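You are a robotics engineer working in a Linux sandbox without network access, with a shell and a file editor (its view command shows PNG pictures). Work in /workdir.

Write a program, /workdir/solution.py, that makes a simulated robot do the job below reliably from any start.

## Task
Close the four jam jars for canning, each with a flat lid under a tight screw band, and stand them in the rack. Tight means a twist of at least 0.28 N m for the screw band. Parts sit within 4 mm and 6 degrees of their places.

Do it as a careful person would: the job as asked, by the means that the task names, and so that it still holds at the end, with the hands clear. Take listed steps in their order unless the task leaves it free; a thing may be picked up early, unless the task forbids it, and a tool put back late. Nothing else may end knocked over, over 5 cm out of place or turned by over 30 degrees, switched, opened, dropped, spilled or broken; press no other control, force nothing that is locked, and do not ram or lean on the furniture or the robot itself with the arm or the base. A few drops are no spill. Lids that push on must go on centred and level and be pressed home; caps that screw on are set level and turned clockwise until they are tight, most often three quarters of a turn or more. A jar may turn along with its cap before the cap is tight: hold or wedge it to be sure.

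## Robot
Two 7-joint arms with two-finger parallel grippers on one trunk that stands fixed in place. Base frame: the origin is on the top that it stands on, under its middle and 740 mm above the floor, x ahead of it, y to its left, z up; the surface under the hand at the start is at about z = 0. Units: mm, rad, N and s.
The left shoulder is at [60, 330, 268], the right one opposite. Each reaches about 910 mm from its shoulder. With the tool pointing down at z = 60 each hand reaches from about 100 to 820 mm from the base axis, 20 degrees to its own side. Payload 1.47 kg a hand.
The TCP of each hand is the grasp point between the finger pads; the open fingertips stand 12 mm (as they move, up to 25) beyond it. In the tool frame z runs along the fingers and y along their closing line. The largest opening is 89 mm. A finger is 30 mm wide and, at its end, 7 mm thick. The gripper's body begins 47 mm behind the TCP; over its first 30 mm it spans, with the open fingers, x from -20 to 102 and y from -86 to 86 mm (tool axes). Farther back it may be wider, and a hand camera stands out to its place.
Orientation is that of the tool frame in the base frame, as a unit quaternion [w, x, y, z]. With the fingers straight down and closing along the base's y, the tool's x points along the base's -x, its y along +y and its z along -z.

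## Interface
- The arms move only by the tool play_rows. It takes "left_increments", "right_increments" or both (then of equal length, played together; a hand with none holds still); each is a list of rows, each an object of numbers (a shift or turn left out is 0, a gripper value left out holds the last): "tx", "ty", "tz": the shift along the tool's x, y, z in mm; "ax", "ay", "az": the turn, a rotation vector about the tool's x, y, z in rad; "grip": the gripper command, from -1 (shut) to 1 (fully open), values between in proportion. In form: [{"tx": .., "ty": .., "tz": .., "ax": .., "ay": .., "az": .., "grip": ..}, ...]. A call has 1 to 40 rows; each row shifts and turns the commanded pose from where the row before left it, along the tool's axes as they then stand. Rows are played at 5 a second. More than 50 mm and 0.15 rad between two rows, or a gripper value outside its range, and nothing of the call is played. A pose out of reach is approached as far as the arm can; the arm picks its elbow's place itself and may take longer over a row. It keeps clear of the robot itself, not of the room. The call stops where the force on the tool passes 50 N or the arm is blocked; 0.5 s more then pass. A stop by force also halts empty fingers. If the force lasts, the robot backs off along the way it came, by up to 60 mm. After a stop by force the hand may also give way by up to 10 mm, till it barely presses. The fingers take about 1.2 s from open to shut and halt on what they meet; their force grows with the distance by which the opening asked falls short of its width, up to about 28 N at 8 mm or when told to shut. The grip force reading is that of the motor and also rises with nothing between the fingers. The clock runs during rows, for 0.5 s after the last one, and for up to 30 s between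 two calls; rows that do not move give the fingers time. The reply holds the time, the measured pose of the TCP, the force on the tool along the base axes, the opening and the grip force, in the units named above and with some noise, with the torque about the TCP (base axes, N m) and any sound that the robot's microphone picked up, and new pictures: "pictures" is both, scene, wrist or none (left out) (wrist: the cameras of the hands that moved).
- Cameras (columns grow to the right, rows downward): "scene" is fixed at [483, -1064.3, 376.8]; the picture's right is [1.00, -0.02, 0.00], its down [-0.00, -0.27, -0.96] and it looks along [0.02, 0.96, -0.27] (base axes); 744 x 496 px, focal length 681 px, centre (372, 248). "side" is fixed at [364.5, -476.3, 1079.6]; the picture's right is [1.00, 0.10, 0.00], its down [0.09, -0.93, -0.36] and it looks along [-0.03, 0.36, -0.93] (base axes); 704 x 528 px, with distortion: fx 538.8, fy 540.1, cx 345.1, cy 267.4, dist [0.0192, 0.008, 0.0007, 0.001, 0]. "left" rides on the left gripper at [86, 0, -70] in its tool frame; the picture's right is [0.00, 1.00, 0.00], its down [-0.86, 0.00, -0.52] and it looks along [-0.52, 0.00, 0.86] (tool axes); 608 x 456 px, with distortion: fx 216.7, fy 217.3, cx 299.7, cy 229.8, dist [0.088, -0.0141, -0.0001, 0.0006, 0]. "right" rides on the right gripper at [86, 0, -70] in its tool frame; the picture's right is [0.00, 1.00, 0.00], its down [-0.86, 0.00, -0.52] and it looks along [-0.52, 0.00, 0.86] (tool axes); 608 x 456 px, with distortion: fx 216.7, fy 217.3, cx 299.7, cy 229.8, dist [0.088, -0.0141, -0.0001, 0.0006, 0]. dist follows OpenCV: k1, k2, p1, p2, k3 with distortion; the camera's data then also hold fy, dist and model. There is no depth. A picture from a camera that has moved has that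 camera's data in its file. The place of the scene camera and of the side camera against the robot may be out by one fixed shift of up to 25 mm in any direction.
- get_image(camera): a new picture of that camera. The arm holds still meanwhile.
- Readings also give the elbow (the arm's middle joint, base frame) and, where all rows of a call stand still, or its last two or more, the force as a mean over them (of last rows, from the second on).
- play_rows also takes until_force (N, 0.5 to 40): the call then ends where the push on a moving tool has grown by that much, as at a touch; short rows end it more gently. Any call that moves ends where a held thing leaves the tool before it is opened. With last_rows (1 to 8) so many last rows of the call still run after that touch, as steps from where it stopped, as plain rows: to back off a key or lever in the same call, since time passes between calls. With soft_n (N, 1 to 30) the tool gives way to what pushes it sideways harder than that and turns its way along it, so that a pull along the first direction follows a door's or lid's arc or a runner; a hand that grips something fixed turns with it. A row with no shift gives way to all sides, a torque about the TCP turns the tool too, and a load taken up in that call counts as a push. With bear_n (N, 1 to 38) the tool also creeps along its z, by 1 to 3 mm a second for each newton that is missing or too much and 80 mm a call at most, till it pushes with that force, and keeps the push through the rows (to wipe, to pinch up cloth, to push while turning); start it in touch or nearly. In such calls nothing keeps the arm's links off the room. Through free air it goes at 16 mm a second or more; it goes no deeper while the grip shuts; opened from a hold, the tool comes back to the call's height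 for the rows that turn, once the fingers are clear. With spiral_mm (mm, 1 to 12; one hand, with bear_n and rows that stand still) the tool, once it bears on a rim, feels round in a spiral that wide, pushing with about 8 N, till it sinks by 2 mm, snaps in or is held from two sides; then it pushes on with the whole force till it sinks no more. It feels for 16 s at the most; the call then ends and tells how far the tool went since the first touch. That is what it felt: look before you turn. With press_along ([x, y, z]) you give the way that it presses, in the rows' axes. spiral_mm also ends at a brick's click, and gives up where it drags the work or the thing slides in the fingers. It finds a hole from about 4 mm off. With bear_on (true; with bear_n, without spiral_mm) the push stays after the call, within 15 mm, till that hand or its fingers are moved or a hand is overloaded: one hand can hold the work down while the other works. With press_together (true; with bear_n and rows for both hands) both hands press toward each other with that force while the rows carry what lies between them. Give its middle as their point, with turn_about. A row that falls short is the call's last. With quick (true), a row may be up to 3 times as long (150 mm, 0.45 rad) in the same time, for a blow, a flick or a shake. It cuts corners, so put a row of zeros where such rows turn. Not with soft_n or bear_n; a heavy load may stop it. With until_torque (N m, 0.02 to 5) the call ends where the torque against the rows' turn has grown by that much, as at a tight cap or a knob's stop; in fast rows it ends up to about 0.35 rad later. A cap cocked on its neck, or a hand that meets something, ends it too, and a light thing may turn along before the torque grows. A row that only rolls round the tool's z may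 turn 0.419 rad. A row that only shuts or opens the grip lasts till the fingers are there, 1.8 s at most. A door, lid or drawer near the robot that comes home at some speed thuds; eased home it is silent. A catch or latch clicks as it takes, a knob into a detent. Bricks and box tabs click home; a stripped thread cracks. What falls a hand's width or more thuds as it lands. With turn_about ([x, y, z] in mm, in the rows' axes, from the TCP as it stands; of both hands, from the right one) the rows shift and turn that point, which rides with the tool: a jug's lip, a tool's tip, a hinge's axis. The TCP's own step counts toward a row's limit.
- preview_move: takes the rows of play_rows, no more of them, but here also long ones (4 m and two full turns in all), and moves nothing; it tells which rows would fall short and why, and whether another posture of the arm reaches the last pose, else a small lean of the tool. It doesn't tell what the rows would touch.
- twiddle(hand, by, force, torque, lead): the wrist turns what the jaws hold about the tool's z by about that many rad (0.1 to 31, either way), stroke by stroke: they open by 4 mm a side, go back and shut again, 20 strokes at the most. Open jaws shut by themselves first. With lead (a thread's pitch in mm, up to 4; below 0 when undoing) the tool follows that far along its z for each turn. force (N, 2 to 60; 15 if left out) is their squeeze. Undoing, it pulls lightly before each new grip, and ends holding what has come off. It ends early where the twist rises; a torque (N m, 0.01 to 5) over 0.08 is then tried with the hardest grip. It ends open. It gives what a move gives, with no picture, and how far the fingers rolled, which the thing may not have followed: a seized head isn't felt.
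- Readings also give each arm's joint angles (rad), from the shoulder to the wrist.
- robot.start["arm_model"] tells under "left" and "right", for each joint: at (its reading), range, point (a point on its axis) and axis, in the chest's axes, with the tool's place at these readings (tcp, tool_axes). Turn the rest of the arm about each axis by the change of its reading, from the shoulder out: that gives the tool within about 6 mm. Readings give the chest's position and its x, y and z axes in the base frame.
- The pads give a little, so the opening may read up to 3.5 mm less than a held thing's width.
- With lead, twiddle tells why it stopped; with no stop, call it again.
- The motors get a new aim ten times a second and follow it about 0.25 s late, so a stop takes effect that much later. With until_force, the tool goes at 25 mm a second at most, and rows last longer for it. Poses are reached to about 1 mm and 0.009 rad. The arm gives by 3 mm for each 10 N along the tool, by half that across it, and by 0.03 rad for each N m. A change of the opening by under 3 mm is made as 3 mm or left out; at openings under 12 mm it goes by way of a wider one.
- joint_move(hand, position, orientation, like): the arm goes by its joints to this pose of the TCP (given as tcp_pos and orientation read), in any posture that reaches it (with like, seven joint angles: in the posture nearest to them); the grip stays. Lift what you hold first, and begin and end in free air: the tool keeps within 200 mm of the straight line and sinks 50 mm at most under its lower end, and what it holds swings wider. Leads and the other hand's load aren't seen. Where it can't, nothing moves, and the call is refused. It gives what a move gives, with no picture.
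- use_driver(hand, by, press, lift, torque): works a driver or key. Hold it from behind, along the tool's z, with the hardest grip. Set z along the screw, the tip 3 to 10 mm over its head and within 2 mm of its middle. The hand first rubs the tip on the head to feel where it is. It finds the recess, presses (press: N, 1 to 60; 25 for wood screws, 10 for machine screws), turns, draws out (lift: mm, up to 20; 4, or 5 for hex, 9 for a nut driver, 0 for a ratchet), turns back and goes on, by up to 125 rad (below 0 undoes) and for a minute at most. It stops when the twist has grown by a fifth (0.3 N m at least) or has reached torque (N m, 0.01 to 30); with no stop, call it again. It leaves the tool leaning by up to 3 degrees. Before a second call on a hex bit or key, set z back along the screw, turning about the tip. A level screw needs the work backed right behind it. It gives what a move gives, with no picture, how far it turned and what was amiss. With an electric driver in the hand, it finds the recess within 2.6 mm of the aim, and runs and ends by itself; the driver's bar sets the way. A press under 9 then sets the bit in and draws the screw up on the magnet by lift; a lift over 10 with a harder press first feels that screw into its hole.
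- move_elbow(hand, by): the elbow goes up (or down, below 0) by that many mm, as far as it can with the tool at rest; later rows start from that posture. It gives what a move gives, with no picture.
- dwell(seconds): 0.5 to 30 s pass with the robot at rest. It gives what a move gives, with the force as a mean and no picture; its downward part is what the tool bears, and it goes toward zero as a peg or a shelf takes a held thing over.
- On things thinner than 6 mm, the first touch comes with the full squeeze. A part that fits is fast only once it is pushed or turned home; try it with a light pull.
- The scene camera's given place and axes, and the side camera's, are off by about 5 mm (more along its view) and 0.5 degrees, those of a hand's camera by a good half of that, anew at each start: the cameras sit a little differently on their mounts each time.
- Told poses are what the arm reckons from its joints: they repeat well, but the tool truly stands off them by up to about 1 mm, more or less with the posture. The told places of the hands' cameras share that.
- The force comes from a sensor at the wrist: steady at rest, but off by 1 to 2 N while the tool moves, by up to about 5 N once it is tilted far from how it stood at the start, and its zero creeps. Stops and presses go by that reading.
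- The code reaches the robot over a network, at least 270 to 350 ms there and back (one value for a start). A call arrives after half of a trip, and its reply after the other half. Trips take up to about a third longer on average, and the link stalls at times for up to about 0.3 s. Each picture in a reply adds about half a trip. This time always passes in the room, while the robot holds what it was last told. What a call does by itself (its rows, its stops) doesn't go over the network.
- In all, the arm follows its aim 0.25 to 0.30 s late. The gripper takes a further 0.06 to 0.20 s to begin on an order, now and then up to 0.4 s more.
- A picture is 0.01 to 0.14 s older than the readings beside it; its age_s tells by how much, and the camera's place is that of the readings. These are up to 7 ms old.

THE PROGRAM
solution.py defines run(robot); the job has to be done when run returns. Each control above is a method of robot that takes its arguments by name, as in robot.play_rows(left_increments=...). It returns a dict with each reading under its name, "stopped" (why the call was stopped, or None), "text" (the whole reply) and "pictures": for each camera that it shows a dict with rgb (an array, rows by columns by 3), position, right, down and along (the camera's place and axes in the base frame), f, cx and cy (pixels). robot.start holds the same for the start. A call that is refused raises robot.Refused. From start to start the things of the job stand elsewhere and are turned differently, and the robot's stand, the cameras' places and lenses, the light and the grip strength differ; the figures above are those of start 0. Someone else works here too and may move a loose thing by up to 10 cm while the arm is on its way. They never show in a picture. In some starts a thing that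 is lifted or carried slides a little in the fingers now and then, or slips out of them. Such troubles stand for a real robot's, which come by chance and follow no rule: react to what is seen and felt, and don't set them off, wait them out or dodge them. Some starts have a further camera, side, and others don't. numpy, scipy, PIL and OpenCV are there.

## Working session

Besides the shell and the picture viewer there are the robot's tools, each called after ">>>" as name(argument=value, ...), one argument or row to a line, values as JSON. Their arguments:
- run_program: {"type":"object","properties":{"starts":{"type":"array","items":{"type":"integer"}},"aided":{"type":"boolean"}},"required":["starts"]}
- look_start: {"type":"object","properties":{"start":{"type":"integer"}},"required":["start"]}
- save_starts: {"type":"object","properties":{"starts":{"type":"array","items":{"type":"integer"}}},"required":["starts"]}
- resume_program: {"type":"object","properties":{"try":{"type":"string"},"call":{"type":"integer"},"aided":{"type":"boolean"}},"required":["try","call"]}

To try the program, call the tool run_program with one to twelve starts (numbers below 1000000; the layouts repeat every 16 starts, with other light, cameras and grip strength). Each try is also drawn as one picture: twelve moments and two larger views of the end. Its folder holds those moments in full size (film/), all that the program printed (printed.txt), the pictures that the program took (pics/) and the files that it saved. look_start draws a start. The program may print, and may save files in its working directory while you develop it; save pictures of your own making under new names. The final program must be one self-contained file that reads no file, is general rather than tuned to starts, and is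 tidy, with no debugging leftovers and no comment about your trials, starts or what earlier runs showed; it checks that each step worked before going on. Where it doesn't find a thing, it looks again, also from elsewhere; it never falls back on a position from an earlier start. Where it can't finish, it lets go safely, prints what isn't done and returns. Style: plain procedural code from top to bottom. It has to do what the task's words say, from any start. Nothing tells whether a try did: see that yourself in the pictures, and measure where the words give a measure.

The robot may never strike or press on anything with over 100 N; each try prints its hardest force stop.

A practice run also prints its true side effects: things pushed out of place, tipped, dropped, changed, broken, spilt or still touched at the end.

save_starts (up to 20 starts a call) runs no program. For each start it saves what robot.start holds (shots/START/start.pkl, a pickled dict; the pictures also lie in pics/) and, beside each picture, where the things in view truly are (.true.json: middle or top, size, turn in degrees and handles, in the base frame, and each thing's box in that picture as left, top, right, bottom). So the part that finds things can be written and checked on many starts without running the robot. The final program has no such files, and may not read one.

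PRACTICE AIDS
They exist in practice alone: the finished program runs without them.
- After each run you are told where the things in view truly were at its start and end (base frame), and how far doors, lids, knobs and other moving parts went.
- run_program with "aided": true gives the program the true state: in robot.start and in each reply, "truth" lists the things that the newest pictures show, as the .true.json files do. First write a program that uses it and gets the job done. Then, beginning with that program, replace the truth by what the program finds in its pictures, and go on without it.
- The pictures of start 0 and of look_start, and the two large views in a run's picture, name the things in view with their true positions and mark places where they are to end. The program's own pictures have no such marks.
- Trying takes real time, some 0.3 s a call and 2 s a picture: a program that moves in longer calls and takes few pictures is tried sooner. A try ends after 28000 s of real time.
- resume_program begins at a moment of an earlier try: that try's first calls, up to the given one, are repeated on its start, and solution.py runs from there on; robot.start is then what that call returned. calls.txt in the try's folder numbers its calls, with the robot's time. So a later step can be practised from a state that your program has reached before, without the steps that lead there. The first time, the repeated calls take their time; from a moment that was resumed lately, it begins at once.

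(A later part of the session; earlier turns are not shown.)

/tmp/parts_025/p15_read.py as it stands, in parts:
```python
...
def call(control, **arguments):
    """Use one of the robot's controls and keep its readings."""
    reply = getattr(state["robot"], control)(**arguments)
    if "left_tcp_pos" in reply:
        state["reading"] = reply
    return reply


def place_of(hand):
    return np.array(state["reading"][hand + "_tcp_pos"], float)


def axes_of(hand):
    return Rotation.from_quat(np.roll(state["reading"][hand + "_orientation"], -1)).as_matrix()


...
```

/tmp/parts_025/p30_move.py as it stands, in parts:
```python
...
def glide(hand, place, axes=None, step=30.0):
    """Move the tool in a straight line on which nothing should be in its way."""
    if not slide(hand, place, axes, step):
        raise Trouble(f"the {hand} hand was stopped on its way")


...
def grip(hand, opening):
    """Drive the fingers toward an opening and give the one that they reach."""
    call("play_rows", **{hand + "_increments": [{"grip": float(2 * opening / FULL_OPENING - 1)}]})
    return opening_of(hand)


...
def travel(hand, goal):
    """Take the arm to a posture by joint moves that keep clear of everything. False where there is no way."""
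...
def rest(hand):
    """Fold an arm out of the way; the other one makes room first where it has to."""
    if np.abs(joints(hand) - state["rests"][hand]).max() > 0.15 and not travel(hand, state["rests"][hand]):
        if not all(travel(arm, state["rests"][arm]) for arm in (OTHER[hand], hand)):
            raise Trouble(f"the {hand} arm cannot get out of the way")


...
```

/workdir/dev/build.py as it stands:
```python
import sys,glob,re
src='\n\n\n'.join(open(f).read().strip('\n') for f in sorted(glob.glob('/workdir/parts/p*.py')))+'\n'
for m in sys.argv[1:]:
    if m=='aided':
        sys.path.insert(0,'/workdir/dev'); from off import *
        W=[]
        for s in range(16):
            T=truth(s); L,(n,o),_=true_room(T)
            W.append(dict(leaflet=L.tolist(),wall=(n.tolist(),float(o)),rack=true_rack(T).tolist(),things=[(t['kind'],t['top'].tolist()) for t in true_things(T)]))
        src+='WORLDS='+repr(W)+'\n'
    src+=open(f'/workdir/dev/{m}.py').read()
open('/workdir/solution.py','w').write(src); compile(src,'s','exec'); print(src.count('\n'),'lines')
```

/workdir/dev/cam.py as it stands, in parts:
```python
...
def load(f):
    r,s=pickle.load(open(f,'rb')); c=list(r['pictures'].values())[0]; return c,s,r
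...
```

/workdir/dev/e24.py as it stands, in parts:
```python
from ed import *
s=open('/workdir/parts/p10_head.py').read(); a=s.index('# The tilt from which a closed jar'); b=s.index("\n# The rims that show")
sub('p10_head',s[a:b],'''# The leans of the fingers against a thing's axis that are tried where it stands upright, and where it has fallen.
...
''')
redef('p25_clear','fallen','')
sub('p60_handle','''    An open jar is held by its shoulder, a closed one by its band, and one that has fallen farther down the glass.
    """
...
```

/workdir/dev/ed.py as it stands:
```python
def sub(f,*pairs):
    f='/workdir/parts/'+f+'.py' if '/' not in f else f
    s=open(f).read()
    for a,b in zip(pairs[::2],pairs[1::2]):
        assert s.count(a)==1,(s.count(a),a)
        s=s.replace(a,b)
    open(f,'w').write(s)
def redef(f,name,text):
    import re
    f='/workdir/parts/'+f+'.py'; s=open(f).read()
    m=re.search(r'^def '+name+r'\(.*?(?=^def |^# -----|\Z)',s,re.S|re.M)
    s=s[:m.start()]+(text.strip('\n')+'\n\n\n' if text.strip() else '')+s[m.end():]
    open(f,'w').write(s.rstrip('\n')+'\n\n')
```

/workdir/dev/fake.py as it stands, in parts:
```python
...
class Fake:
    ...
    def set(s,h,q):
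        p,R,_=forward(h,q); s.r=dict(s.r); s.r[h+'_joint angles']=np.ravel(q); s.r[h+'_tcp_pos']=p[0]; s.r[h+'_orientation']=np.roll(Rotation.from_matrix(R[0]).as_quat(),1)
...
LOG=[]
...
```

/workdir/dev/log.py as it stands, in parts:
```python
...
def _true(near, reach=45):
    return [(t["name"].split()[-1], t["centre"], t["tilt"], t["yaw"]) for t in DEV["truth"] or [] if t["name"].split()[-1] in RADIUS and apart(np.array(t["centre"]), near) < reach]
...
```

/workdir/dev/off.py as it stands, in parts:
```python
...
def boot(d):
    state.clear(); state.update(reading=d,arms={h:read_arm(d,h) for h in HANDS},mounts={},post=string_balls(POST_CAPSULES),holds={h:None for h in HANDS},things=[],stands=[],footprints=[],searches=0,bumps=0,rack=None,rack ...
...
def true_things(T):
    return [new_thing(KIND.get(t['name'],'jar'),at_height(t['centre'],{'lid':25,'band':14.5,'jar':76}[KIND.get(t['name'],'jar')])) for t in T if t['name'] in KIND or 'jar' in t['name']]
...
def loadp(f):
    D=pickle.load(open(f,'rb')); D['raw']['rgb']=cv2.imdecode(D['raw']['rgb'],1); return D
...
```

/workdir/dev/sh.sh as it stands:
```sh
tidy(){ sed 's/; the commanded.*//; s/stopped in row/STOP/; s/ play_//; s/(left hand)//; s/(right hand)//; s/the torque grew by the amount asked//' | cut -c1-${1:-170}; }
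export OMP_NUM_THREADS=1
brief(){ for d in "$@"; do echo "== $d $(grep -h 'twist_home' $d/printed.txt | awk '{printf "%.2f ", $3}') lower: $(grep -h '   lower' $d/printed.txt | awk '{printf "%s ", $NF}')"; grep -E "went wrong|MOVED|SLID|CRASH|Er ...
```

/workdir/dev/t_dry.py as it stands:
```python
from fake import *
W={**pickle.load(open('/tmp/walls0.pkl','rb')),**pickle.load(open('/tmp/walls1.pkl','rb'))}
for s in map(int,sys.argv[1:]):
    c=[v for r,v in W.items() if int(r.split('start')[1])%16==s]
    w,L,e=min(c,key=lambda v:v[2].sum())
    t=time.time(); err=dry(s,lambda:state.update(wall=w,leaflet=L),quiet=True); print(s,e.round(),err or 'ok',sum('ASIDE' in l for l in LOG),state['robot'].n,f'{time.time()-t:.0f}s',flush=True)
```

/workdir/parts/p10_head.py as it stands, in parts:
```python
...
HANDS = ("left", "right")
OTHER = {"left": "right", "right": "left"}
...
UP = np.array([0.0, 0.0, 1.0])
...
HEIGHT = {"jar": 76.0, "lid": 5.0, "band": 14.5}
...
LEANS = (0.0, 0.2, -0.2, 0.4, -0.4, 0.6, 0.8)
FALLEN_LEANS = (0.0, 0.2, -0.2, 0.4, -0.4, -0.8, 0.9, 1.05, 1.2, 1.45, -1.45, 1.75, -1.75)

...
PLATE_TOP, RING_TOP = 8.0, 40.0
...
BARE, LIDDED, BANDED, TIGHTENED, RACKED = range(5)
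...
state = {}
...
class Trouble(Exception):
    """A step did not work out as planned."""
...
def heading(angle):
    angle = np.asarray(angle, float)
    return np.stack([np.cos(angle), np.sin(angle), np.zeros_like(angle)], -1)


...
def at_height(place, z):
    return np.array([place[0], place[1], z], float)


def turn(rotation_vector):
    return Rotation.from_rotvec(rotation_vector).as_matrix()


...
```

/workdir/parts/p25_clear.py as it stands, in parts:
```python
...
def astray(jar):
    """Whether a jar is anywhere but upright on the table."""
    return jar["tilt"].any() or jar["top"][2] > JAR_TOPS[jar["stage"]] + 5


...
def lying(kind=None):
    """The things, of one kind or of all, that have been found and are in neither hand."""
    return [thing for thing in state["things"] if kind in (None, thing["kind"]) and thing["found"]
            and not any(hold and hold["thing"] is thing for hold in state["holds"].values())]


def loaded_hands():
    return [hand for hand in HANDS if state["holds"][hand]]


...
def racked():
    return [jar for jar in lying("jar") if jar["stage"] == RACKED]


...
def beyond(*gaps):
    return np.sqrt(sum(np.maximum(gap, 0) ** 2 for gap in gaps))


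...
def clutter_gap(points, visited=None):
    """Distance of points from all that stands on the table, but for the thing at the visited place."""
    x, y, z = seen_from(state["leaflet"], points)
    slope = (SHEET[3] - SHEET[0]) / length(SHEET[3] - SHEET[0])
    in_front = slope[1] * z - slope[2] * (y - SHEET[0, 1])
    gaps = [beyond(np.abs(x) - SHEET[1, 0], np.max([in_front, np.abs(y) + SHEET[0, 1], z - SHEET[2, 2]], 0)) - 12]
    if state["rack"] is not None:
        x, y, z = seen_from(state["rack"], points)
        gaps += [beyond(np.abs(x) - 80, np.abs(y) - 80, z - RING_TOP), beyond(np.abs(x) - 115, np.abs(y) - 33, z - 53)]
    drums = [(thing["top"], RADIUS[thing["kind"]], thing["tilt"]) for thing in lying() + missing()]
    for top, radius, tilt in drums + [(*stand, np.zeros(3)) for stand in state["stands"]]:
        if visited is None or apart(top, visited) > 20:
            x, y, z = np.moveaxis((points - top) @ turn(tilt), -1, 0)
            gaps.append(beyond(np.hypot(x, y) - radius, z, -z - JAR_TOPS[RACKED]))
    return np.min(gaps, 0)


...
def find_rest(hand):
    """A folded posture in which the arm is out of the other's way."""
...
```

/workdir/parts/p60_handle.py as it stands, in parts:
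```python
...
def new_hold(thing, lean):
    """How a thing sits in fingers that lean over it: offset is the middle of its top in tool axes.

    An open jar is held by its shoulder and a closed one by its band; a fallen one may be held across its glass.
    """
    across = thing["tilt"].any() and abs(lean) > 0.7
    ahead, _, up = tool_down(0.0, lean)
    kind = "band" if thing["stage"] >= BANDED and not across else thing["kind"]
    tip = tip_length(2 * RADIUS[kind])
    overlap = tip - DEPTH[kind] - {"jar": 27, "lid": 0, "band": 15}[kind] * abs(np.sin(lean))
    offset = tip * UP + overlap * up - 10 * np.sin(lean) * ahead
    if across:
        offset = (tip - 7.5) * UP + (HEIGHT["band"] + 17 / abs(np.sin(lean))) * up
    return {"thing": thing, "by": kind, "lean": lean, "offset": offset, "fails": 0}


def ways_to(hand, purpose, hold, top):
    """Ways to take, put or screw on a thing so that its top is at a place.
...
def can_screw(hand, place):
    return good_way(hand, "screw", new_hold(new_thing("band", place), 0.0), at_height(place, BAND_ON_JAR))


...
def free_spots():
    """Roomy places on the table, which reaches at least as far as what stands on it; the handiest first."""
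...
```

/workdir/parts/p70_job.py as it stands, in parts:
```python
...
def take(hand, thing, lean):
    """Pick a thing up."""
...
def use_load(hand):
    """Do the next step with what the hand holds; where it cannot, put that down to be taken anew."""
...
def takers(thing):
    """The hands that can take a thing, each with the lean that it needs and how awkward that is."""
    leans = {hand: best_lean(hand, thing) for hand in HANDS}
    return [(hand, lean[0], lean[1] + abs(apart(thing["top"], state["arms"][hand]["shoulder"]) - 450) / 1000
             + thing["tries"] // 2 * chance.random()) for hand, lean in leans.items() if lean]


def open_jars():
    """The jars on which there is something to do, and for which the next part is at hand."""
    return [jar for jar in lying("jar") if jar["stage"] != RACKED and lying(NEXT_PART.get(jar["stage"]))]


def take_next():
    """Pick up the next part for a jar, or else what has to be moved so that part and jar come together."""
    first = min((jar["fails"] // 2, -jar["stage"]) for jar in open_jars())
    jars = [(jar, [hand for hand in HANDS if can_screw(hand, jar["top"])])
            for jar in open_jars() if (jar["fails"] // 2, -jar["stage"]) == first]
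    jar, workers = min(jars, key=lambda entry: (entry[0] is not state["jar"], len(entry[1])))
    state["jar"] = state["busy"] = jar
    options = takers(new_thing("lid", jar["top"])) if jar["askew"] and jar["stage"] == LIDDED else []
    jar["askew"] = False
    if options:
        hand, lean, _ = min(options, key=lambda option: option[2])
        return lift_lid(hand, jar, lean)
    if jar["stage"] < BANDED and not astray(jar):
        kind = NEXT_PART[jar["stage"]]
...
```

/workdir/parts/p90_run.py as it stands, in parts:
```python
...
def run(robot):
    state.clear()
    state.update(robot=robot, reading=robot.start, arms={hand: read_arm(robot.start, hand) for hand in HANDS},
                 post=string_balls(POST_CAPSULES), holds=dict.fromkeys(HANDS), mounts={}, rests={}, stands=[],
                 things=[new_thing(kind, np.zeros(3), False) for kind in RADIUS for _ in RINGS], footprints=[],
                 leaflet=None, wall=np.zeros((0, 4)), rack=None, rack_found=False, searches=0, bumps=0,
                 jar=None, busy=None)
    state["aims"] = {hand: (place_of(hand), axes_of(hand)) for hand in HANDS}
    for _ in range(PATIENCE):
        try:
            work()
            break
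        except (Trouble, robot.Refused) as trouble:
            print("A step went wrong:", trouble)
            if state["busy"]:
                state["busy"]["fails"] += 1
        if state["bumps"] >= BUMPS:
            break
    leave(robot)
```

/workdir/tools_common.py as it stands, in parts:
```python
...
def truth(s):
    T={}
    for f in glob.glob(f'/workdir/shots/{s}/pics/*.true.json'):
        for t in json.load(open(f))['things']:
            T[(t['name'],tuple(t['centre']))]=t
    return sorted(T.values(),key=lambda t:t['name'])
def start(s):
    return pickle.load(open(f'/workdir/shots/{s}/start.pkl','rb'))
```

```bash
cd /workdir/dev; source sh.sh; cat > drop3.py <<'EOF'

# ================================================================ development: drop open and closed jars on purpose
_rng = np.random.default_rng()
def _drop(hand, jar, place_fn, tilted):
    hold = state["holds"][hand]; rest(OTHER[hand])
    for _ in range(30):
        ways = ways_to(hand, "take", hold, at_height(place_fn(), 180))
        if ways and travel(hand, ways[0]["postures"][0]): break
    if tilted: glide(hand, place_of(hand) - _rng.uniform(30, 90) * UP, turn(_rng.uniform(0.2, 0.6) * heading(_rng.uniform(0, 6.3))) @ axes_of(hand))
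    print("DROP", jar["stage"], place_of(hand), f"tilt {np.arccos(-axes_of(hand)[2,2]):.2f}")
    grip(hand, 76); call("dwell", seconds=1); jar["fails"] = -1; state["busy"] = jar
    raise Trouble("dropped on purpose")
_take_next = take_next
def take_next():
    jars = [j for j in lying("jar") if j["stage"] == BARE and not j.get("drops")]
    if len(jars) > 2 and not any(j["losses"] for j in state["things"]) and not racked():
        jar = jars[0]; jar["drops"] = 1; hand, lean, _ = min(takers(jar), key=lambda o: o[2]); state["jar"] = jar
        take(hand, jar, lean); _drop(hand, jar, lambda: free_spots()[_rng.integers(3)], True)
    return _take_next()
_stow = stow
def stow(hand, ring):
    jar = state["holds"][hand]["thing"]
    if not jar.get("drops2"):
        jar["drops2"] = 1; _drop(hand, jar, lambda: at_height(state["rack"], 0) + _rng.uniform(-50, 50, 3) * [1, 1, 0], False)
    return _stow(hand, ring)
def tighten(hand):
    state["holds"][hand]["thing"]["stage"] = TIGHTENED
_find_tilted = find_tilted
def find_tilted(pictures, jar):
    _find_tilted(pictures, jar); print("   TILTED", jar["found"], jar["top"], np.round(turn(jar["tilt"])[:, 2], 2).tolist(), [t for t in _true(jar["top"], 60 if jar["found"] else 150) if t[0] == "jar"])
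SEARCHES = 2
EOF
(timeout 570 python t_dry.py 4 & timeout 570 python t_dry.py 15; wait) 2>&1 | tail; cd ..; python dev/build.py log drop3
```

```text
15 [-15. -12. -10.] ok 3 134 21s
4 [-10. -22. -48.] ok 4 121 28s
2146 lines
```

>>> run_program(
  starts=[1,3,7,14],
  aided=true,
)

```text
start 1: the program ran to its end; ended at 2001 s after 892 calls; force stops 0; side effects: none; picture: runs/027_start1/film.png
truly, at the start (base frame, mm): canning rack middle [398.0, 79.0, 27.0], turned -179.0 degrees; strawberry jam jar middle [226.0, -135.0, 38.0], turned 156.0 degrees; flat lid middle [110.0, 48.0, 22.0], turned 0.0 degrees; strawberry jam jar middle [611.0, 171.0, 38.0], turned -77.0 degrees; flat lid middle [690.0, 48.0, 22.0], turned 0.0 degrees; strawberry jam jar middle [354.0, -151.0, 38.0], turned 11.0 degrees; flat lid middle [110.0, -48.0, 22.0], turned 0.0 degrees; strawberry jam jar middle [589.0, -85.0, 38.0], turned 78.0 degrees; flat lid middle [690.0, -48.0, 22.0], turned 0.0 degrees; screw band middle [-2.0, 206.0, 7.0], turned -167.0 degrees; screw band middle [839.0, 33.0, 7.0], turned 169.0 degrees; screw band middle [221.0, -19.0, 7.0], turned 56.0 degrees; screw band middle [800.0, -108.0, 7.0], turned -1.0 degrees; leaflet middle [418.0, 339.0, 133.0], turned 2.0 degrees
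truly, at the end (base frame, mm): canning rack middle [398.0, 79.0, 27.0], turned -179.0 degrees; strawberry jam jar middle [444.0, 33.0, 46.0], turned -174.0 degrees; flat lid middle [448.0, 124.0, 166.0], turned -139.0 degrees; strawberry jam jar middle [386.0, 79.0, 55.0], turned -124.0 degrees; flat lid middle [356.0, 91.0, 75.0], turned 33.0 degrees; strawberry jam jar middle [444.0, 125.0, 46.0], turned 16.0 degrees; flat lid middle [444.0, 125.0, 84.0], turned -79.0 degrees; strawberry jam jar middle [448.0, 124.0, 128.0], turned -15.0 degrees; flat lid middle [445.0, 34.0, 84.0], turned 58.0 degrees; screw band middle [356.0, 91.0, 76.0], turned -90.0 degrees; screw band middle [444.0, 33.0, 83.0], turned -81.0 degrees; screw band middle [444.0, 125.0, 83.0], turned 34.0 degrees; screw band middle [448.0, 124.0, 167.0], turned -92.0 degrees; leaflet middle [418.0, 339.0, 133.0], turned 2.0 degrees

start 3: the program ran to its end; ended at 1198 s after 594 calls; force stops 0; side effects: none; picture: runs/027_start3/film.png
truly, at the start (base frame, mm): canning rack middle [380.0, -202.0, 27.0], turned 47.0 degrees; strawberry jam jar middle [217.0, 112.0, 38.0], turned 47.0 degrees; flat lid middle [182.0, 27.0, 22.0], turned -45.0 degrees; strawberry jam jar middle [301.0, -372.0, 38.0], turned 166.0 degrees; flat lid middle [592.0, -383.0, 22.0], turned -45.0 degrees; strawberry jam jar middle [-57.0, -145.0, 38.0], turned -137.0 degrees; flat lid middle [115.0, -41.0, 22.0], turned -45.0 degrees; strawberry jam jar middle [483.0, -346.0, 38.0], turned 15.0 degrees; flat lid middle [525.0, -451.0, 22.0], turned -45.0 degrees; screw band middle [71.0, 176.0, 7.0], turned -52.0 degrees; screw band middle [464.0, -521.0, 7.0], turned 45.0 degrees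; screw band middle [141.0, -219.0, 7.0], turned -74.0 degrees; screw band middle [613.0, -527.0, 7.0], turned 174.0 degrees; leaflet middle [524.0, 41.0, 133.0], turned -48.0 degrees
truly, at the end (base frame, mm): canning rack middle [380.0, -202.0, 27.0], turned 47.0 degrees; strawberry jam jar middle [383.0, -268.0, 46.0], turned -53.0 degrees; flat lid middle [314.0, -205.0, 84.0], turned -119.0 degrees; strawberry jam jar middle [445.0, -200.0, 46.0], turned -130.0 degrees; flat lid middle [445.0, -200.0, 84.0], turned 43.0 degrees; strawberry jam jar middle [315.0, -205.0, 46.0], turned -73.0 degrees; flat lid middle [377.0, -138.0, 84.0], turned 170.0 degrees; strawberry jam jar middle [377.0, -138.0, 46.0], turned 13.0 degrees; flat lid middle [383.0, -267.0, 84.0], turned -83.0 degrees; screw band middle [315.0, -205.0, 83.0], turned -87.0 degrees; screw band middle [383.0, -268.0, 84.0], turned -105.0 degrees; screw band middle [377.0, -138.0, 84.0], turned -6.0 degrees; screw band middle [445.0, -200.0, 83.0], turned 150.0 degrees; leaflet middle [535.0, 48.0, 133.0], turned -50.0 degrees

start 7: the program ran to its end; ended at 1587 s after 731 calls; force stops 0; side effects: none; picture: runs/027_start7/film.png
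truly, at the start (base frame, mm): canning rack middle [353.0, -150.0, 27.0], turned -34.0 degrees; strawberry jam jar middle [236.0, 136.0, 38.0], turned 122.0 degrees; flat lid middle [182.0, 27.0, 22.0], turned -45.0 degrees; strawberry jam jar middle [572.0, -272.0, 38.0], turned -25.0 degrees; flat lid middle [592.0, -383.0, 22.0], turned -45.0 degrees; strawberry jam jar middle [279.0, -339.0, 38.0], turned 25.0 degrees; flat lid middle [115.0, -41.0, 22.0], turned -45.0 degrees; strawberry jam jar middle [449.0, -362.0, 38.0], turned 173.0 degrees; flat lid middle [525.0, -451.0, 22.0], turned -45.0 degrees; screw band middle [95.0, 180.0, 7.0], turned 36.0 degrees; screw band middle [674.0, -422.0, 7.0], turned 104.0 degrees; screw band middle [147.0, -247.0, 7.0], turned -151.0 degrees; screw band middle [678.0, -562.0, 7.0], turned -150.0 degrees; leaflet middle [667.0, -54.0, 133.0], turned -46.0 degrees
truly, at the end (base frame, mm): canning rack middle [353.0, -151.0, 27.0], turned -33.0 degrees; strawberry jam jar middle [318.0, -176.0, 64.0], turned -19.0 degrees; flat lid middle [306.0, -212.0, 63.0], turned 163.0 degrees; strawberry jam jar middle [341.0, -87.0, 46.0], turned -63.0 degrees; flat lid middle [341.0, -87.0, 84.0], turned -84.0 degrees; strawberry jam jar middle [366.0, -214.0, 46.0], turned -151.0 degrees; flat lid middle [416.0, -136.0, 84.0], turned 141.0 degrees; strawberry jam jar middle [416.0, -136.0, 46.0], turned -170.0 degrees; flat lid middle [366.0, -213.0, 84.0], turned -124.0 degrees; screw band middle [366.0, -214.0, 84.0], turned 101.0 degrees; screw band middle [416.0, -136.0, 84.0], turned 92.0 degrees; screw band middle [306.0, -211.0, 64.0], turned -17.0 degrees; screw band middle [341.0, -87.0, 84.0], turned 110.0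 degrees; leaflet middle [667.0, -54.0, 133.0], turned -46.0 degrees

start 14: the program ran to its end; ended at 1062 s after 528 calls; force stops 0; side effects: none; picture: runs/027_start14/film.png
truly, at the start (base frame, mm): canning rack middle [388.0, 76.0, 27.0], turned -135.0 degrees; strawberry jam jar middle [527.0, 231.0, 38.0], turned 78.0 degrees; flat lid middle [593.0, 313.0, 22.0], turned -135.0 degrees; strawberry jam jar middle [146.0, 66.0, 38.0], turned -155.0 degrees; flat lid middle [182.0, -98.0, 22.0], turned -135.0 degrees; strawberry jam jar middle [575.0, 465.0, 38.0], turned -91.0 degrees; flat lid middle [525.0, 380.0, 22.0], turned -135.0 degrees; strawberry jam jar middle [254.0, 218.0, 38.0], turned -118.0 degrees; flat lid middle [115.0, -30.0, 22.0], turned -135.0 degrees; screw band middle [795.0, 344.0, 7.0], turned 95.0 degrees; screw band middle [285.0, -82.0, 7.0], turned 142.0 degrees; screw band middle [316.0, 319.0, 7.0], turned -51.0 degrees; screw band middle [-4.0, -199.0, 7.0], turned -134.0 degrees; leaflet middle [646.0, 18.0, 133.0], turned -130.0 degrees
truly, at the end (base frame, mm): canning rack middle [389.0, 77.0, 27.0], turned -136.0 degrees; strawberry jam jar middle [452.0, 77.0, 46.0], turned -12.0 degrees; flat lid middle [453.0, 77.0, 84.0], turned 161.0 degrees; strawberry jam jar middle [257.0, 57.0, 31.0], turned -82.0 degrees; flat lid middle [182.0, -98.0, 22.0], turned -135.0 degrees; strawberry jam jar middle [389.0, 14.0, 46.0], turned 157.0 degrees; flat lid middle [389.0, 141.0, 84.0], turned -32.0 degrees; strawberry jam jar middle [390.0, 141.0, 46.0], turned -15.0 degrees; flat lid middle [389.0, 13.0, 84.0], turned 179.0 degrees; screw band middle [389.0, 14.0, 83.0], turned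 -87.0 degrees; screw band middle [452.0, 77.0, 83.0], turned 90.0 degrees; screw band middle [390.0, 141.0, 83.0], turned -76.0 degrees; screw band middle [-4.0, -199.0, 7.0], turned -134.0 degrees; leaflet middle [646.0, 18.0, 133.0], turned -130.0 degrees
```

```bash
cd /workdir; source dev/sh.sh; for s in 1 3 7 14; do echo "=== $s"; grep -E "DROP |TILTED T|went wrong|TAKE .* jar|CRASH|Error|SET_ASIDE|STOW" runs/027_start$s/printed.txt | grep -v purpose | sed 's/(real.*//; s/A step went wrong/!/; s/  */ /g; s/TAKE \(.\)[a-z]* jar\[[^]]*\]/T\1/; s/SET_ASIDE.*/aside/; s/STOW.*/stow/; s/\(DROP .\).*/\n\1/; s/TILTED True//; s/\.0,/,/g' | cut -c1-110 | uniq -c | sed 's/^ *1 //; s/^ *//' | tr '\n' ';' | sed 's/;;/\n/g'; echo; done
```

```text
=== 1
Tl 0.0 
DROP 0;!: the jar is not where it was;[410.3 -66.3 28.2] [-0.58, 0.81, -0.02] [('jar', [433, -98, 29.0], 91, 125.0)]
DROP 3;[485.2 149.7 77.3] [0.76, 0.43, 0.49] [('jar', [454, 131, 58.0], 60, -2.0)];Tl 0.2 ;stow;Tl -0.8 ;2 aside
DROP 3;aside
DROP 3;[325.3 81.8 74.3] [-0.48, -0.78, 0.41] [('jar', [346, 113, 58.0], 63, 175.0)];Tr -0.2 ;stow;aside
DROP 3;[351.6 90.1 75.1] [-0.83, 0.27, 0.5] [('jar', [386, 79, 55.0], 57, -124.0)];10 !: neither hand can get at a jar;CRASH Traceback (most recent call last):;if state["reading"]["time"] > 2000: raise RuntimeError("time cap");RuntimeError: time cap;
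=== 3
Tr 0.0 
DROP 0;Tr 0.0 
DROP 0
DROP 3;[ 418.8 -199.4 80. ] [0.77, 0.02, 0.64] [('jar', [386, -202, 53.0], 50, -55.0)];Tr 0.0 ;stow;Tl 0.0 ;!: the jar is not where it was;[427. 31.3 41.1] [0.81, 0.57, 0.13] [('jar', [399, 12, 40.0], 68, 43.0)];Tl -1.75 ;aside;Tl -0.8 ;aside
DROP 3;[ 418.8 -206.8 118.2] [0, 0, 1.0] [('jar', [419, -208, 74.0], 0, -127.0)];Tr 0.0 ;stow;Tr 0.2 ;2 aside
DROP 3;[ 391.3 -199.8 107.5] [0.41, 0, 0.91] [('jar', [445, -201, 46.0], 1, -128.0), ('jar', [373, -200, 67.0], 23,;Tr 0.0 ;stow;aside
DROP 3;[ 370.2 -155.6 79.3] [-0.12, 0.9, 0.42] [('jar', [377, -194, 57.0], 64, 74.0)];Tr 0.2 ;stow;
=== 7
Tr 0.2 
DROP 0;Tl 0.0 ;!: the jar is not where it was;[442.9 -39.2 28.8] [0.19, -0.98, -0.03] [('jar', [435, -1, 28.0], 91, -169.0)];Tr -1.45 ;aside;Tr 0.0 
DROP 0;!: the lid is not where it was;!: the jar is not where it was;[228. 28.8 28.9] [-0.58, -0.81, -0.02] [('jar', [249, 61, 29.0], 91, 145.0)];aside;Tl -0.8 ;aside
DROP 3;[ 311.8 -150.5 118.5] [0, 0, 1.0] [('jar', [311, -152, 74.0], 0, 155.0)];Tl 0.0 ;stow
DROP 3;[ 330. -135.7 118.5] [0, 0, 1.0] [('jar', [329, -136, 74.0], 0, -38.0)];Tl 0.0 ;stow;Tl 0.9 ;2 aside
DROP 3;[ 334.1 -175.8 119.2] [0, -0, 1.0] [('jar', [334, -176, 74.0], 0, -166.0)];Tl 0.0 ;stow;aside
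DROP 3;[ 305.8 -214.6 66.4] [-0.31, -0.95, -0.03] [('jar', [318, -176, 64.0], 91, -19.0)];15 !: neither hand can get at a jar;
=== 14
Tl 0.0 ;!: the fingers met something above the jar;Tr 0.0 
DROP 0;!: the jar is not where it was;[292. 71. 30.9] [0.92, 0.39, -0.03] [('jar', [257, 57, 31.0], 86, -82.0)];!: the jar is not where it was
DROP 3;[415. 96.2 117.8] [0, 0, 1.0] [('jar', [415, 96, 74.0], 0, -46.0)];Tl 0.0 ;stow
DROP 3;[428.6 77. 79.4] [0.8, -0.02, 0.6] [('jar', [394, 79, 53.0], 52, 19.0)];Tl 0.2 ;stow;aside
DROP 3;[353.2 91.1 118.5] [0, 0, 1.0] [('jar', [354, 92, 74.0], 0, -139.0)];Tr 0.0 ;stow;17 !: neither hand can get at a jar;
```

```bash
cd /workdir/dev; source sh.sh; cat > e25.py <<'EOF'
from ed import *
sub('p25_clear','''        gaps += [beyond(np.abs(x) - 80, np.abs(y) - 80, z - RING_TOP), beyond(np.abs(x) - 115, np.abs(y) - 33, z - 53)]''',
'''        x, y = np.abs(x), np.abs(y)
        gaps += [beyond(x - 80, y - 80, z - PLATE_TOP), beyond(beyond(x - 45, y - 45) - 35, z - RING_TOP),
                 beyond(x - 115, y - 33, z - 53)]''')
sub('p10_head','1.75, -1.75)','1.75, -1.75, 2.05, -2.05)')
sub('p60_handle','''(HEIGHT["band"] + 17 / abs(np.sin(lean))) * up''','''(HEIGHT["band"] + 17 / abs(np.sin(lean)) if abs(lean) < 1.6 else 48) * up''')
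sub('p70_job','''    first = min((jar["fails"] // 2, -jar["stage"]) for jar in open_jars())
    jars = [(jar, [hand for hand in HANDS if can_screw(hand, jar["top"])])
            for jar in open_jars() if (jar["fails"] // 2, -jar["stage"]) == first]
''','''    first = min(map(turn_of, open_jars()))
    jars = [(jar, [hand for hand in HANDS if can_screw(hand, jar["top"])]) for jar in open_jars() if turn_of(jar) == first]
''','''def take_next():''','''def turn_of(jar):
    """A jar's place in the queue: one that has fallen or come far goes first, unless it keeps giving trouble."""
    return jar["fails"] // (4 if astray(jar) else 2), not astray(jar), -jar["stage"]


def take_next():''')
EOF
python e25.py
cat > t_f4.py <<'EOF'
import fake; from fake import *
for run,fix in (('025_start150',([274,-17,32.],[.86,.51])),('027_start14',None),('027_start7',None),('027_start1',None)):
    d=pickle.load(open(f'/workdir/runs/{run}/start.pkl','rb')); boot(d); D=loadp(sorted(glob.glob(f'/workdir/runs/{run}/p[0-9]*.pkl'))[-1]); state.update(D['state']); state['holds']=dict.fromkeys(HANDS)
    for t in state['things']: t.setdefault('losses',0)
    state['rests']={h:find_rest(h) for h in HANDS}
    F=Fake(d); state.update(robot=F,jar=None,busy=None,footprints=np.array([t['top'] for t in true_things(truth(int(run.split('start')[1])%16))]))
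    for h in HANDS: F.set(h,state['rests'][h])
    state['reading']=F.r; state['aims']={h:(place_of(h),axes_of(h)) for h in HANDS}
    if fix:
        jar=[j for j in state['things'] if j['kind']=='jar' and j['stage']==0][0]; jar.update(found=True,top=np.array(fix[0]),tilt=1.57*np.cross(UP,[*fix[1],0]))
        for l in lying('lid'): l['top']=np.array([527,75,5.])
    jar=[j for j in lying('jar') if j['tilt'].any()][0]; LOG.clear(); err=''
    try:
        for _ in range(3):
            if jar['tilt'].any(): off.take_next(); off.use_load(loaded_hands()[0])
    except Trouble as e: err=str(e)
    print(run,' '.join(LOG),err)
EOF
python t_f4.py
```

```text
025_start150 L:jar(274,-17)@-1.8 >ASIDE L:jar(390,179)@-0.8 >ASIDE 
027_start14 L:jar(388,13) >rack
    L:jar(292,70)@1.8 >ASIDE R:jar(315,-178)@-0.8 >ASIDE Traceback (most recent call last):
  File "/workdir/dev/t_f4.py", line 12, in <module>
    jar=[j for j in lying('jar') if j['tilt'].any()][0]; LOG.clear(); err=''
        ~~~~~~~~~~~~~~~~~~~~~~~~~~~~~~~~~~~~~~~~~~~~^^^
IndexError: list index out of range
```

```bash
cd /workdir/dev; source sh.sh; (timeout 570 python t_dry.py 0 2 4 6 8 10 12 14 & timeout 570 python t_dry.py 1 3 5 7 9 11 13 15; wait) 2>&1 | sed 's/\[.*\]//' | tr '\n' ';'; cd ..; python dev/build.py log; cp -r parts /tmp/parts_028
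```

```text
1  ok 3 136 25s;0  ok 3 113 40s;3  ok 2 129 20s;5  ok 2 134 53s;2  ok 2 139 76s;7  ok 2 113 22s;4  ok 4 119 30s;9  ok 1 104 40s;11  ok 3 138 50s;6  ok 3 166 72s;13  ok 3 111 47s;8  ok 2 111 43s;15  ok 3 132 21s;10  ok 2 114 21s;12  ok 2 115 22s;14  ok 2 137 50s;2121 lines
```

>>> run_program(
  starts=[163,165,166,167,169,170,171,173],
)

```text
start 163: the program ran to its end; ended at 975 s after 501 calls; force stops 0; side effects: none; picture: runs/028_start163/film.png
truly, at the start (base frame, mm): canning rack middle [380.0, -202.0, 27.0], turned 47.0 degrees; strawberry jam jar middle [217.0, 112.0, 38.0], turned 47.0 degrees; flat lid middle [182.0, 27.0, 22.0], turned -45.0 degrees; strawberry jam jar middle [301.0, -372.0, 38.0], turned 166.0 degrees; flat lid middle [592.0, -383.0, 22.0], turned -45.0 degrees; strawberry jam jar middle [-57.0, -145.0, 38.0], turned -137.0 degrees; flat lid middle [115.0, -41.0, 22.0], turned -45.0 degrees; strawberry jam jar middle [483.0, -346.0, 38.0], turned 15.0 degrees; flat lid middle [525.0, -451.0, 22.0], turned -45.0 degrees; screw band middle [71.0, 176.0, 7.0], turned -52.0 degrees; screw band middle [464.0, -521.0, 7.0], turned 45.0 degrees; screw band middle [141.0, -219.0, 7.0], turned -74.0 degrees; screw band middle [613.0, -527.0, 7.0], turned 174.0 degrees; leaflet middle [524.0, 41.0, 133.0], turned -48.0 degrees
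truly, at the end (base frame, mm): canning rack middle [380.0, -202.0, 27.0], turned 47.0 degrees; strawberry jam jar middle [443.0, -200.0, 46.0], turned -56.0 degrees; flat lid middle [444.0, -201.0, 84.0], turned -123.0 degrees; strawberry jam jar middle [316.0, -205.0, 46.0], turned 148.0 degrees; flat lid middle [317.0, -205.0, 84.0], turned -25.0 degrees; strawberry jam jar middle [382.0, -266.0, 46.0], turned -78.0 degrees; flat lid middle [378.0, -139.0, 84.0], turned 24.0 degrees; strawberry jam jar middle [378.0, -139.0, 46.0], turned -97.0 degrees; flat lid middle [382.0, -266.0, 84.0], turned -96.0 degrees; screw band middle [316.0, -205.0, 81.0], turned 17.0 degrees; screw band middle [382.0, -266.0, 81.0], turned 111.0 degrees; screw band middle [378.0, -139.0, 81.0], turned -77.0 degrees; screw band middle [443.0, -200.0, 81.0], turned -80.0 degrees; leaflet middle [524.0, 41.0, 133.0], turned -48.0 degrees

start 165: the program ran to its end; ended at 2002 s after 995 calls; force stops 0; side effects: jam band3 is still touched; picture: runs/028_start165/film.png
truly, at the start (base frame, mm): canning rack middle [298.0, -126.0, 27.0], turned -37.0 degrees; strawberry jam jar middle [274.0, 163.0, 38.0], turned 56.0 degrees; flat lid middle [182.0, 98.0, 22.0], turned -45.0 degrees; strawberry jam jar middle [447.0, -54.0, 38.0], turned -122.0 degrees; flat lid middle [592.0, -313.0, 22.0], turned -45.0 degrees; strawberry jam jar middle [80.0, 121.0, 38.0], turned -156.0 degrees; flat lid middle [115.0, 30.0, 22.0], turned -45.0 degrees; strawberry jam jar middle [484.0, -216.0, 38.0], turned 88.0 degrees; flat lid middle [525.0, -381.0, 22.0], turned -45.0 degrees; screw band middle [360.0, 26.0, 7.0], turned 26.0 degrees; screw band middle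 [708.0, -342.0, 7.0], turned 7.0 degrees; screw band middle [249.0, 326.0, 7.0], turned 135.0 degrees; screw band middle [607.0, -499.0, 7.0], turned 171.0 degrees; leaflet middle [553.0, 131.0, 133.0], turned -52.0 degrees
truly, at the end (base frame, mm): canning rack middle [238.0, -196.0, 27.0], turned -37.0 degrees; strawberry jam jar middle [302.0, -189.0, 46.0], turned -45.0 degrees; flat lid middle [247.0, -260.0, 84.0], turned -12.0 degrees; strawberry jam jar middle [228.0, -133.0, 46.0], turned 76.0 degrees; flat lid middle [228.0, -134.0, 84.0], turned 174.0 degrees; strawberry jam jar middle [248.0, -259.0, 46.0], turned 142.0 degrees; flat lid middle [255.0, 12.0, 84.0], turned 112.0 degrees; strawberry jam jar middle [254.0, 12.0, 46.0], turned -76.0 degrees; flat lid middle [302.0, -189.0, 84.0], turned 23.0 degrees; screw band middle [248.0, -259.0, 81.0], turned -141.0 degrees; screw band middle [302.0, -189.0, 81.0], turned 97.0 degrees; screw band middle [255.0, 12.0, 81.0], turned -20.0 degrees; screw band middle [228.0, -133.0, 81.0], turned -176.0 degrees; leaflet middle [553.0, 131.0, 133.0], turned -52.0 degrees

start 166: the program ran to its end; ended at 1212 s after 570 calls; force stops 0; side effects: none; picture: runs/028_start166/film.png
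truly, at the start (base frame, mm): canning rack middle [287.0, 60.0, 27.0], turned 154.0 degrees; strawberry jam jar middle [688.0, 380.0, 38.0], turned -164.0 degrees; flat lid middle [522.0, 242.0, 22.0], turned -135.0 degrees; strawberry jam jar middle [196.0, -115.0, 38.0], turned -2.0 degrees; flat lid middle [112.0, -168.0, 22.0], turned -135.0 degrees; strawberry jam jar middle [372.0, 257.0, 38.0], turned -102.0 degrees; flat lid middle [454.0, 310.0, 22.0], turned -135.0 degrees; strawberry jam jar middle [-95.0, -195.0, 38.0], turned -146.0 degrees; flat lid middle [44.0, -100.0, 22.0], turned -135.0 degrees; screw band middle [595.0, 144.0, 7.0], turned -54.0 degrees; screw band middle [236.0, -306.0, 7.0], turned 157.0 degrees; screw band middle [484.0, 407.0, 7.0], turned 69.0 degrees; screw band middle [145.0, -229.0, 7.0], turned -4.0 degrees; leaflet middle [548.0, -164.0, 133.0], turned -137.0 degrees
truly, at the end (base frame, mm): canning rack middle [287.0, 60.0, 27.0], turned 154.0 degrees; strawberry jam jar middle [266.0, 118.0, 46.0], turned -91.0 degrees; flat lid middle [347.0, 80.0, 84.0], turned 99.0 degrees; strawberry jam jar middle [227.0, 37.0, 46.0], turned -82.0 degrees; flat lid middle [228.0, 38.0, 84.0], turned 157.0 degrees; strawberry jam jar middle [308.0, -2.0, 46.0], turned 82.0 degrees; flat lid middle [266.0, 119.0, 84.0], turned -53.0 degrees; strawberry jam jar middle [346.0, 79.0, 46.0], turned 155.0 degrees; flat lid middle [308.0, -3.0, 84.0], turned -139.0 degrees; screw band middle [346.0, 79.0, 81.0], turned -75.0 degrees; screw band middle [308.0, -2.0, 81.0], turned 165.0 degrees; screw band middle [266.0, 118.0, 81.0], turned -157.0 degrees; screw band middle [227.0, 37.0, 81.0], turned -14.0 degrees; leaflet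 middle [548.0, -164.0, 133.0], turned -137.0 degrees

start 167: the program ran to its end; ended at 1052 s after 556 calls; force stops 0; side effects: none; picture: runs/028_start167/film.png
truly, at the start (base frame, mm): canning rack middle [353.0, -150.0, 27.0], turned -34.0 degrees; strawberry jam jar middle [236.0, 136.0, 38.0], turned 122.0 degrees; flat lid middle [182.0, 27.0, 22.0], turned -45.0 degrees; strawberry jam jar middle [572.0, -272.0, 38.0], turned -25.0 degrees; flat lid middle [593.0, -383.0, 22.0], turned -45.0 degrees; strawberry jam jar middle [279.0, -339.0, 38.0], turned 25.0 degrees; flat lid middle [115.0, -41.0, 22.0], turned -45.0 degrees; strawberry jam jar middle [449.0, -362.0, 38.0], turned 173.0 degrees; flat lid middle [525.0, -451.0, 22.0], turned -45.0 degrees; screw band middle [95.0, 180.0, 7.0], turned 36.0 degrees; screw band middle [674.0, -422.0, 7.0], turned 104.0 degrees; screw band middle [147.0, -247.0, 7.0], turned -151.0 degrees; screw band middle [679.0, -562.0, 7.0], turned -150.0 degrees; leaflet middle [667.0, -54.0, 133.0], turned -46.0 degrees
truly, at the end (base frame, mm): canning rack middle [353.0, -150.0, 27.0], turned -34.0 degrees; strawberry jam jar middle [340.0, -89.0, 46.0], turned 37.0 degrees; flat lid middle [290.0, -161.0, 84.0], turned 98.0 degrees; strawberry jam jar middle [290.0, -161.0, 46.0], turned 142.0 degrees; flat lid middle [415.0, -138.0, 84.0], turned -87.0 degrees; strawberry jam jar middle [415.0, -138.0, 46.0], turned -6.0 degrees; flat lid middle [340.0, -90.0, 84.0], turned -82.0 degrees; strawberry jam jar middle [364.0, -211.0, 46.0], turned -2.0 degrees; flat lid middle [364.0, -210.0, 84.0], turned 123.0 degrees; screw band middle [290.0, -161.0, 81.0], turned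 -19.0 degrees; screw band middle [364.0, -211.0, 81.0], turned 54.0 degrees; screw band middle [340.0, -89.0, 81.0], turned 137.0 degrees; screw band middle [415.0, -138.0, 81.0], turned -26.0 degrees; leaflet middle [667.0, -54.0, 133.0], turned -46.0 degrees

start 169: the program ran to its end; ended at 984 s after 484 calls; force stops 0; side effects: none; picture: runs/028_start169/film.png
truly, at the start (base frame, mm): canning rack middle [449.0, 193.0, 27.0], turned 43.0 degrees; strawberry jam jar middle [325.0, 315.0, 38.0], turned -94.0 degrees; flat lid middle [628.0, 348.0, 22.0], turned -135.0 degrees; strawberry jam jar middle [376.0, -12.0, 38.0], turned 27.0 degrees; flat lid middle [218.0, -62.0, 22.0], turned -135.0 degrees; strawberry jam jar middle [413.0, 519.0, 38.0], turned -180.0 degrees; flat lid middle [560.0, 416.0, 22.0], turned -135.0 degrees; strawberry jam jar middle [266.0, 11.0, 38.0], turned 121.0 degrees; flat lid middle [150.0, 6.0, 22.0], turned -135.0 degrees; screw band middle [699.0, 299.0, 7.0], turned -119.0 degrees; screw band middle [223.0, 115.0, 7.0], turned 164.0 degrees; screw band middle [562.0, 517.0, 7.0], turned 177.0 degrees; screw band middle [82.0, -120.0, 7.0], turned 96.0 degrees; leaflet middle [646.0, -42.0, 133.0], turned -127.0 degrees
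truly, at the end (base frame, mm): canning rack middle [449.0, 193.0, 27.0], turned 43.0 degrees; strawberry jam jar middle [451.0, 257.0, 46.0], turned 143.0 degrees; flat lid middle [511.0, 191.0, 84.0], turned 11.0 degrees; strawberry jam jar middle [385.0, 196.0, 46.0], turned -42.0 degrees; flat lid middle [386.0, 195.0, 84.0], turned 164.0 degrees; strawberry jam jar middle [446.0, 131.0, 46.0], turned -78.0 degrees; flat lid middle [451.0, 257.0, 84.0], turned 114.0 degrees; strawberry jam jar middle [511.0, 191.0, 46.0], turned -62.0 degrees; flat lid middle [446.0, 131.0, 84.0], turned 28.0 degrees; screw band middle [385.0, 196.0, 81.0], turned -74.0 degrees; screw band middle [511.0, 191.0, 81.0], turned 94.0 degrees; screw band middle [451.0, 257.0, 81.0], turned 85.0 degrees; screw band middle [446.0, 131.0, 81.0], turned 118.0 degrees; leaflet middle [646.0, -42.0, 133.0], turned -127.0 degrees

start 170: the program ran to its end; ended at 882 s after 448 calls; force stops 0; side effects: none; picture: runs/028_start170/film.png
truly, at the start (base frame, mm): canning rack middle [370.0, 127.0, 27.0], turned 134.0 degrees; strawberry jam jar middle [434.0, 284.0, 38.0], turned 117.0 degrees; flat lid middle [593.0, 383.0, 22.0], turned -135.0 degrees; strawberry jam jar middle [310.0, -41.0, 38.0], turned -24.0 degrees; flat lid middle [182.0, -27.0, 22.0], turned -135.0 degrees; strawberry jam jar middle [511.0, 223.0, 38.0], turned -126.0 degrees; flat lid middle [525.0, 451.0, 22.0], turned -135.0 degrees; strawberry jam jar middle [308.0, 307.0, 38.0], turned -69.0 degrees; flat lid middle [115.0, 41.0, 22.0], turned -135.0 degrees; screw band middle [439.0, 514.0, 7.0], turned 146.0 degrees; screw band middle [215.0, -250.0, 7.0], turned -156.0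 degrees; screw band middle [632.0, 482.0, 7.0], turned 17.0 degrees; screw band middle [23.0, -165.0, 7.0], turned -15.0 degrees; leaflet middle [579.0, -16.0, 133.0], turned -130.0 degrees
truly, at the end (base frame, mm): canning rack middle [370.0, 127.0, 27.0], turned 134.0 degrees; strawberry jam jar middle [433.0, 125.0, 46.0], turned 2.0 degrees; flat lid middle [370.0, 190.0, 84.0], turned 127.0 degrees; strawberry jam jar middle [306.0, 128.0, 46.0], turned -73.0 degrees; flat lid middle [306.0, 128.0, 84.0], turned 176.0 degrees; strawberry jam jar middle [370.0, 191.0, 46.0], turned 128.0 degrees; flat lid middle [434.0, 126.0, 84.0], turned 130.0 degrees; strawberry jam jar middle [370.0, 63.0, 46.0], turned -137.0 degrees; flat lid middle [370.0, 64.0, 84.0], turned 60.0 degrees; screw band middle [370.0, 191.0, 81.0], turned 151.0 degrees; screw band middle [306.0, 128.0, 81.0], turned -63.0 degrees; screw band middle [433.0, 125.0, 81.0], turned -25.0 degrees; screw band middle [370.0, 63.0, 81.0], turned 12.0 degrees; leaflet middle [579.0, -16.0, 133.0], turned -130.0 degrees

start 171: the program ran to its end; ended at 1047 s after 522 calls; force stops 0; side effects: none; picture: runs/028_start171/film.png
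truly, at the start (base frame, mm): canning rack middle [392.0, -122.0, 27.0], turned 129.0 degrees; strawberry jam jar middle [261.0, -253.0, 38.0], turned -137.0 degrees; flat lid middle [182.0, 98.0, 22.0], turned -45.0 degrees; strawberry jam jar middle [607.0, -175.0, 38.0], turned 47.0 degrees; flat lid middle [592.0, -313.0, 22.0], turned -45.0 degrees; strawberry jam jar middle [59.0, 86.0, 38.0], turned -137.0 degrees; flat lid middle [115.0, 30.0, 22.0], turned -45.0 degrees; strawberry jam jar middle [712.0, -250.0, 38.0], turned -60.0 degrees; flat lid middle [525.0, -381.0, 22.0], turned -45.0 degrees; screw band middle [4.0, 154.0, 7.0], turned -49.0 degrees; screw band middle [709.0, -399.0, 7.0], turned 14.0 degrees; screw band middle [143.0, -175.0, 7.0], turned -56.0 degrees; screw band middle [601.0, -528.0, 7.0], turned -58.0 degrees; leaflet middle [540.0, 144.0, 133.0], turned -40.0 degrees
truly, at the end (base frame, mm): canning rack middle [392.0, -122.0, 27.0], turned 129.0 degrees; strawberry jam jar middle [399.0, -58.0, 46.0], turned 77.0 degrees; flat lid middle [387.0, -185.0, 84.0], turned 156.0 degrees; strawberry jam jar middle [330.0, -116.0, 46.0], turned -108.0 degrees; flat lid middle [457.0, -127.0, 84.0], turned 93.0 degrees; strawberry jam jar middle [387.0, -185.0, 46.0], turned 108.0 degrees; flat lid middle [398.0, -59.0, 84.0], turned 79.0 degrees; strawberry jam jar middle [457.0, -128.0, 46.0], turned 74.0 degrees; flat lid middle [330.0, -116.0, 84.0], turned 156.0 degrees; screw band middle [399.0, -58.0, 81.0], turned -58.0 degrees; screw band middle [457.0, -128.0, 81.0], turned -64.0 degrees; screw band middle [330.0, -116.0, 81.0], turned 63.0 degrees; screw band middle [387.0, -185.0, 81.0], turned -10.0 degrees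; leaflet middle [540.0, 144.0, 133.0], turned -40.0 degrees

start 173: the program ran to its end; ended at 966 s after 478 calls; force stops 0; side effects: none; picture: runs/028_start173/film.png
truly, at the start (base frame, mm): canning rack middle [392.0, 66.0, 27.0], turned 51.0 degrees; strawberry jam jar middle [500.0, 211.0, 38.0], turned -63.0 degrees; flat lid middle [592.0, 313.0, 22.0], turned -135.0 degrees; strawberry jam jar middle [235.0, -36.0, 38.0], turned -55.0 degrees; flat lid middle [182.0, -98.0, 22.0], turned -135.0 degrees; strawberry jam jar middle [399.0, 324.0, 38.0], turned -69.0 degrees; flat lid middle [525.0, 381.0, 22.0], turned -135.0 degrees; strawberry jam jar middle [141.0, 212.0, 38.0], turned 177.0 degrees; flat lid middle [115.0, -30.0, 22.0], turned -135.0 degrees; screw band middle [682.0, 256.0, 7.0], turned 173.0 degrees; screw band middle [211.0, -237.0, 7.0], turned 87.0 degrees; screw band middle [582.0, 550.0, 7.0], turned 126.0 degrees; screw band middle [21.0, -124.0, 7.0], turned -134.0 degrees; leaflet middle [582.0, -73.0, 133.0], turned -143.0 degrees
truly, at the end (base frame, mm): canning rack middle [392.0, 66.0, 27.0], turned 51.0 degrees; strawberry jam jar middle [400.0, 3.0, 46.0], turned 106.0 degrees; flat lid middle [399.0, 3.0, 84.0], turned 47.0 degrees; strawberry jam jar middle [329.0, 62.0, 46.0], turned -141.0 degrees; flat lid middle [329.0, 62.0, 84.0], turned 135.0 degrees; strawberry jam jar middle [386.0, 130.0, 46.0], turned 138.0 degrees; flat lid middle [385.0, 129.0, 84.0], turned 92.0 degrees; strawberry jam jar middle [456.0, 74.0, 46.0], turned 34.0 degrees; flat lid middle [456.0, 73.0, 84.0], turned 80.0 degrees; screw band middle [456.0, 74.0, 81.0], turned -172.0 degrees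; screw band middle [400.0, 3.0, 81.0], turned 105.0 degrees; screw band middle [386.0, 130.0, 81.0], turned 71.0 degrees; screw band middle [329.0, 62.0, 81.0], turned -1.0 degrees; leaflet middle [582.0, -73.0, 133.0], turned -143.0 degrees
```

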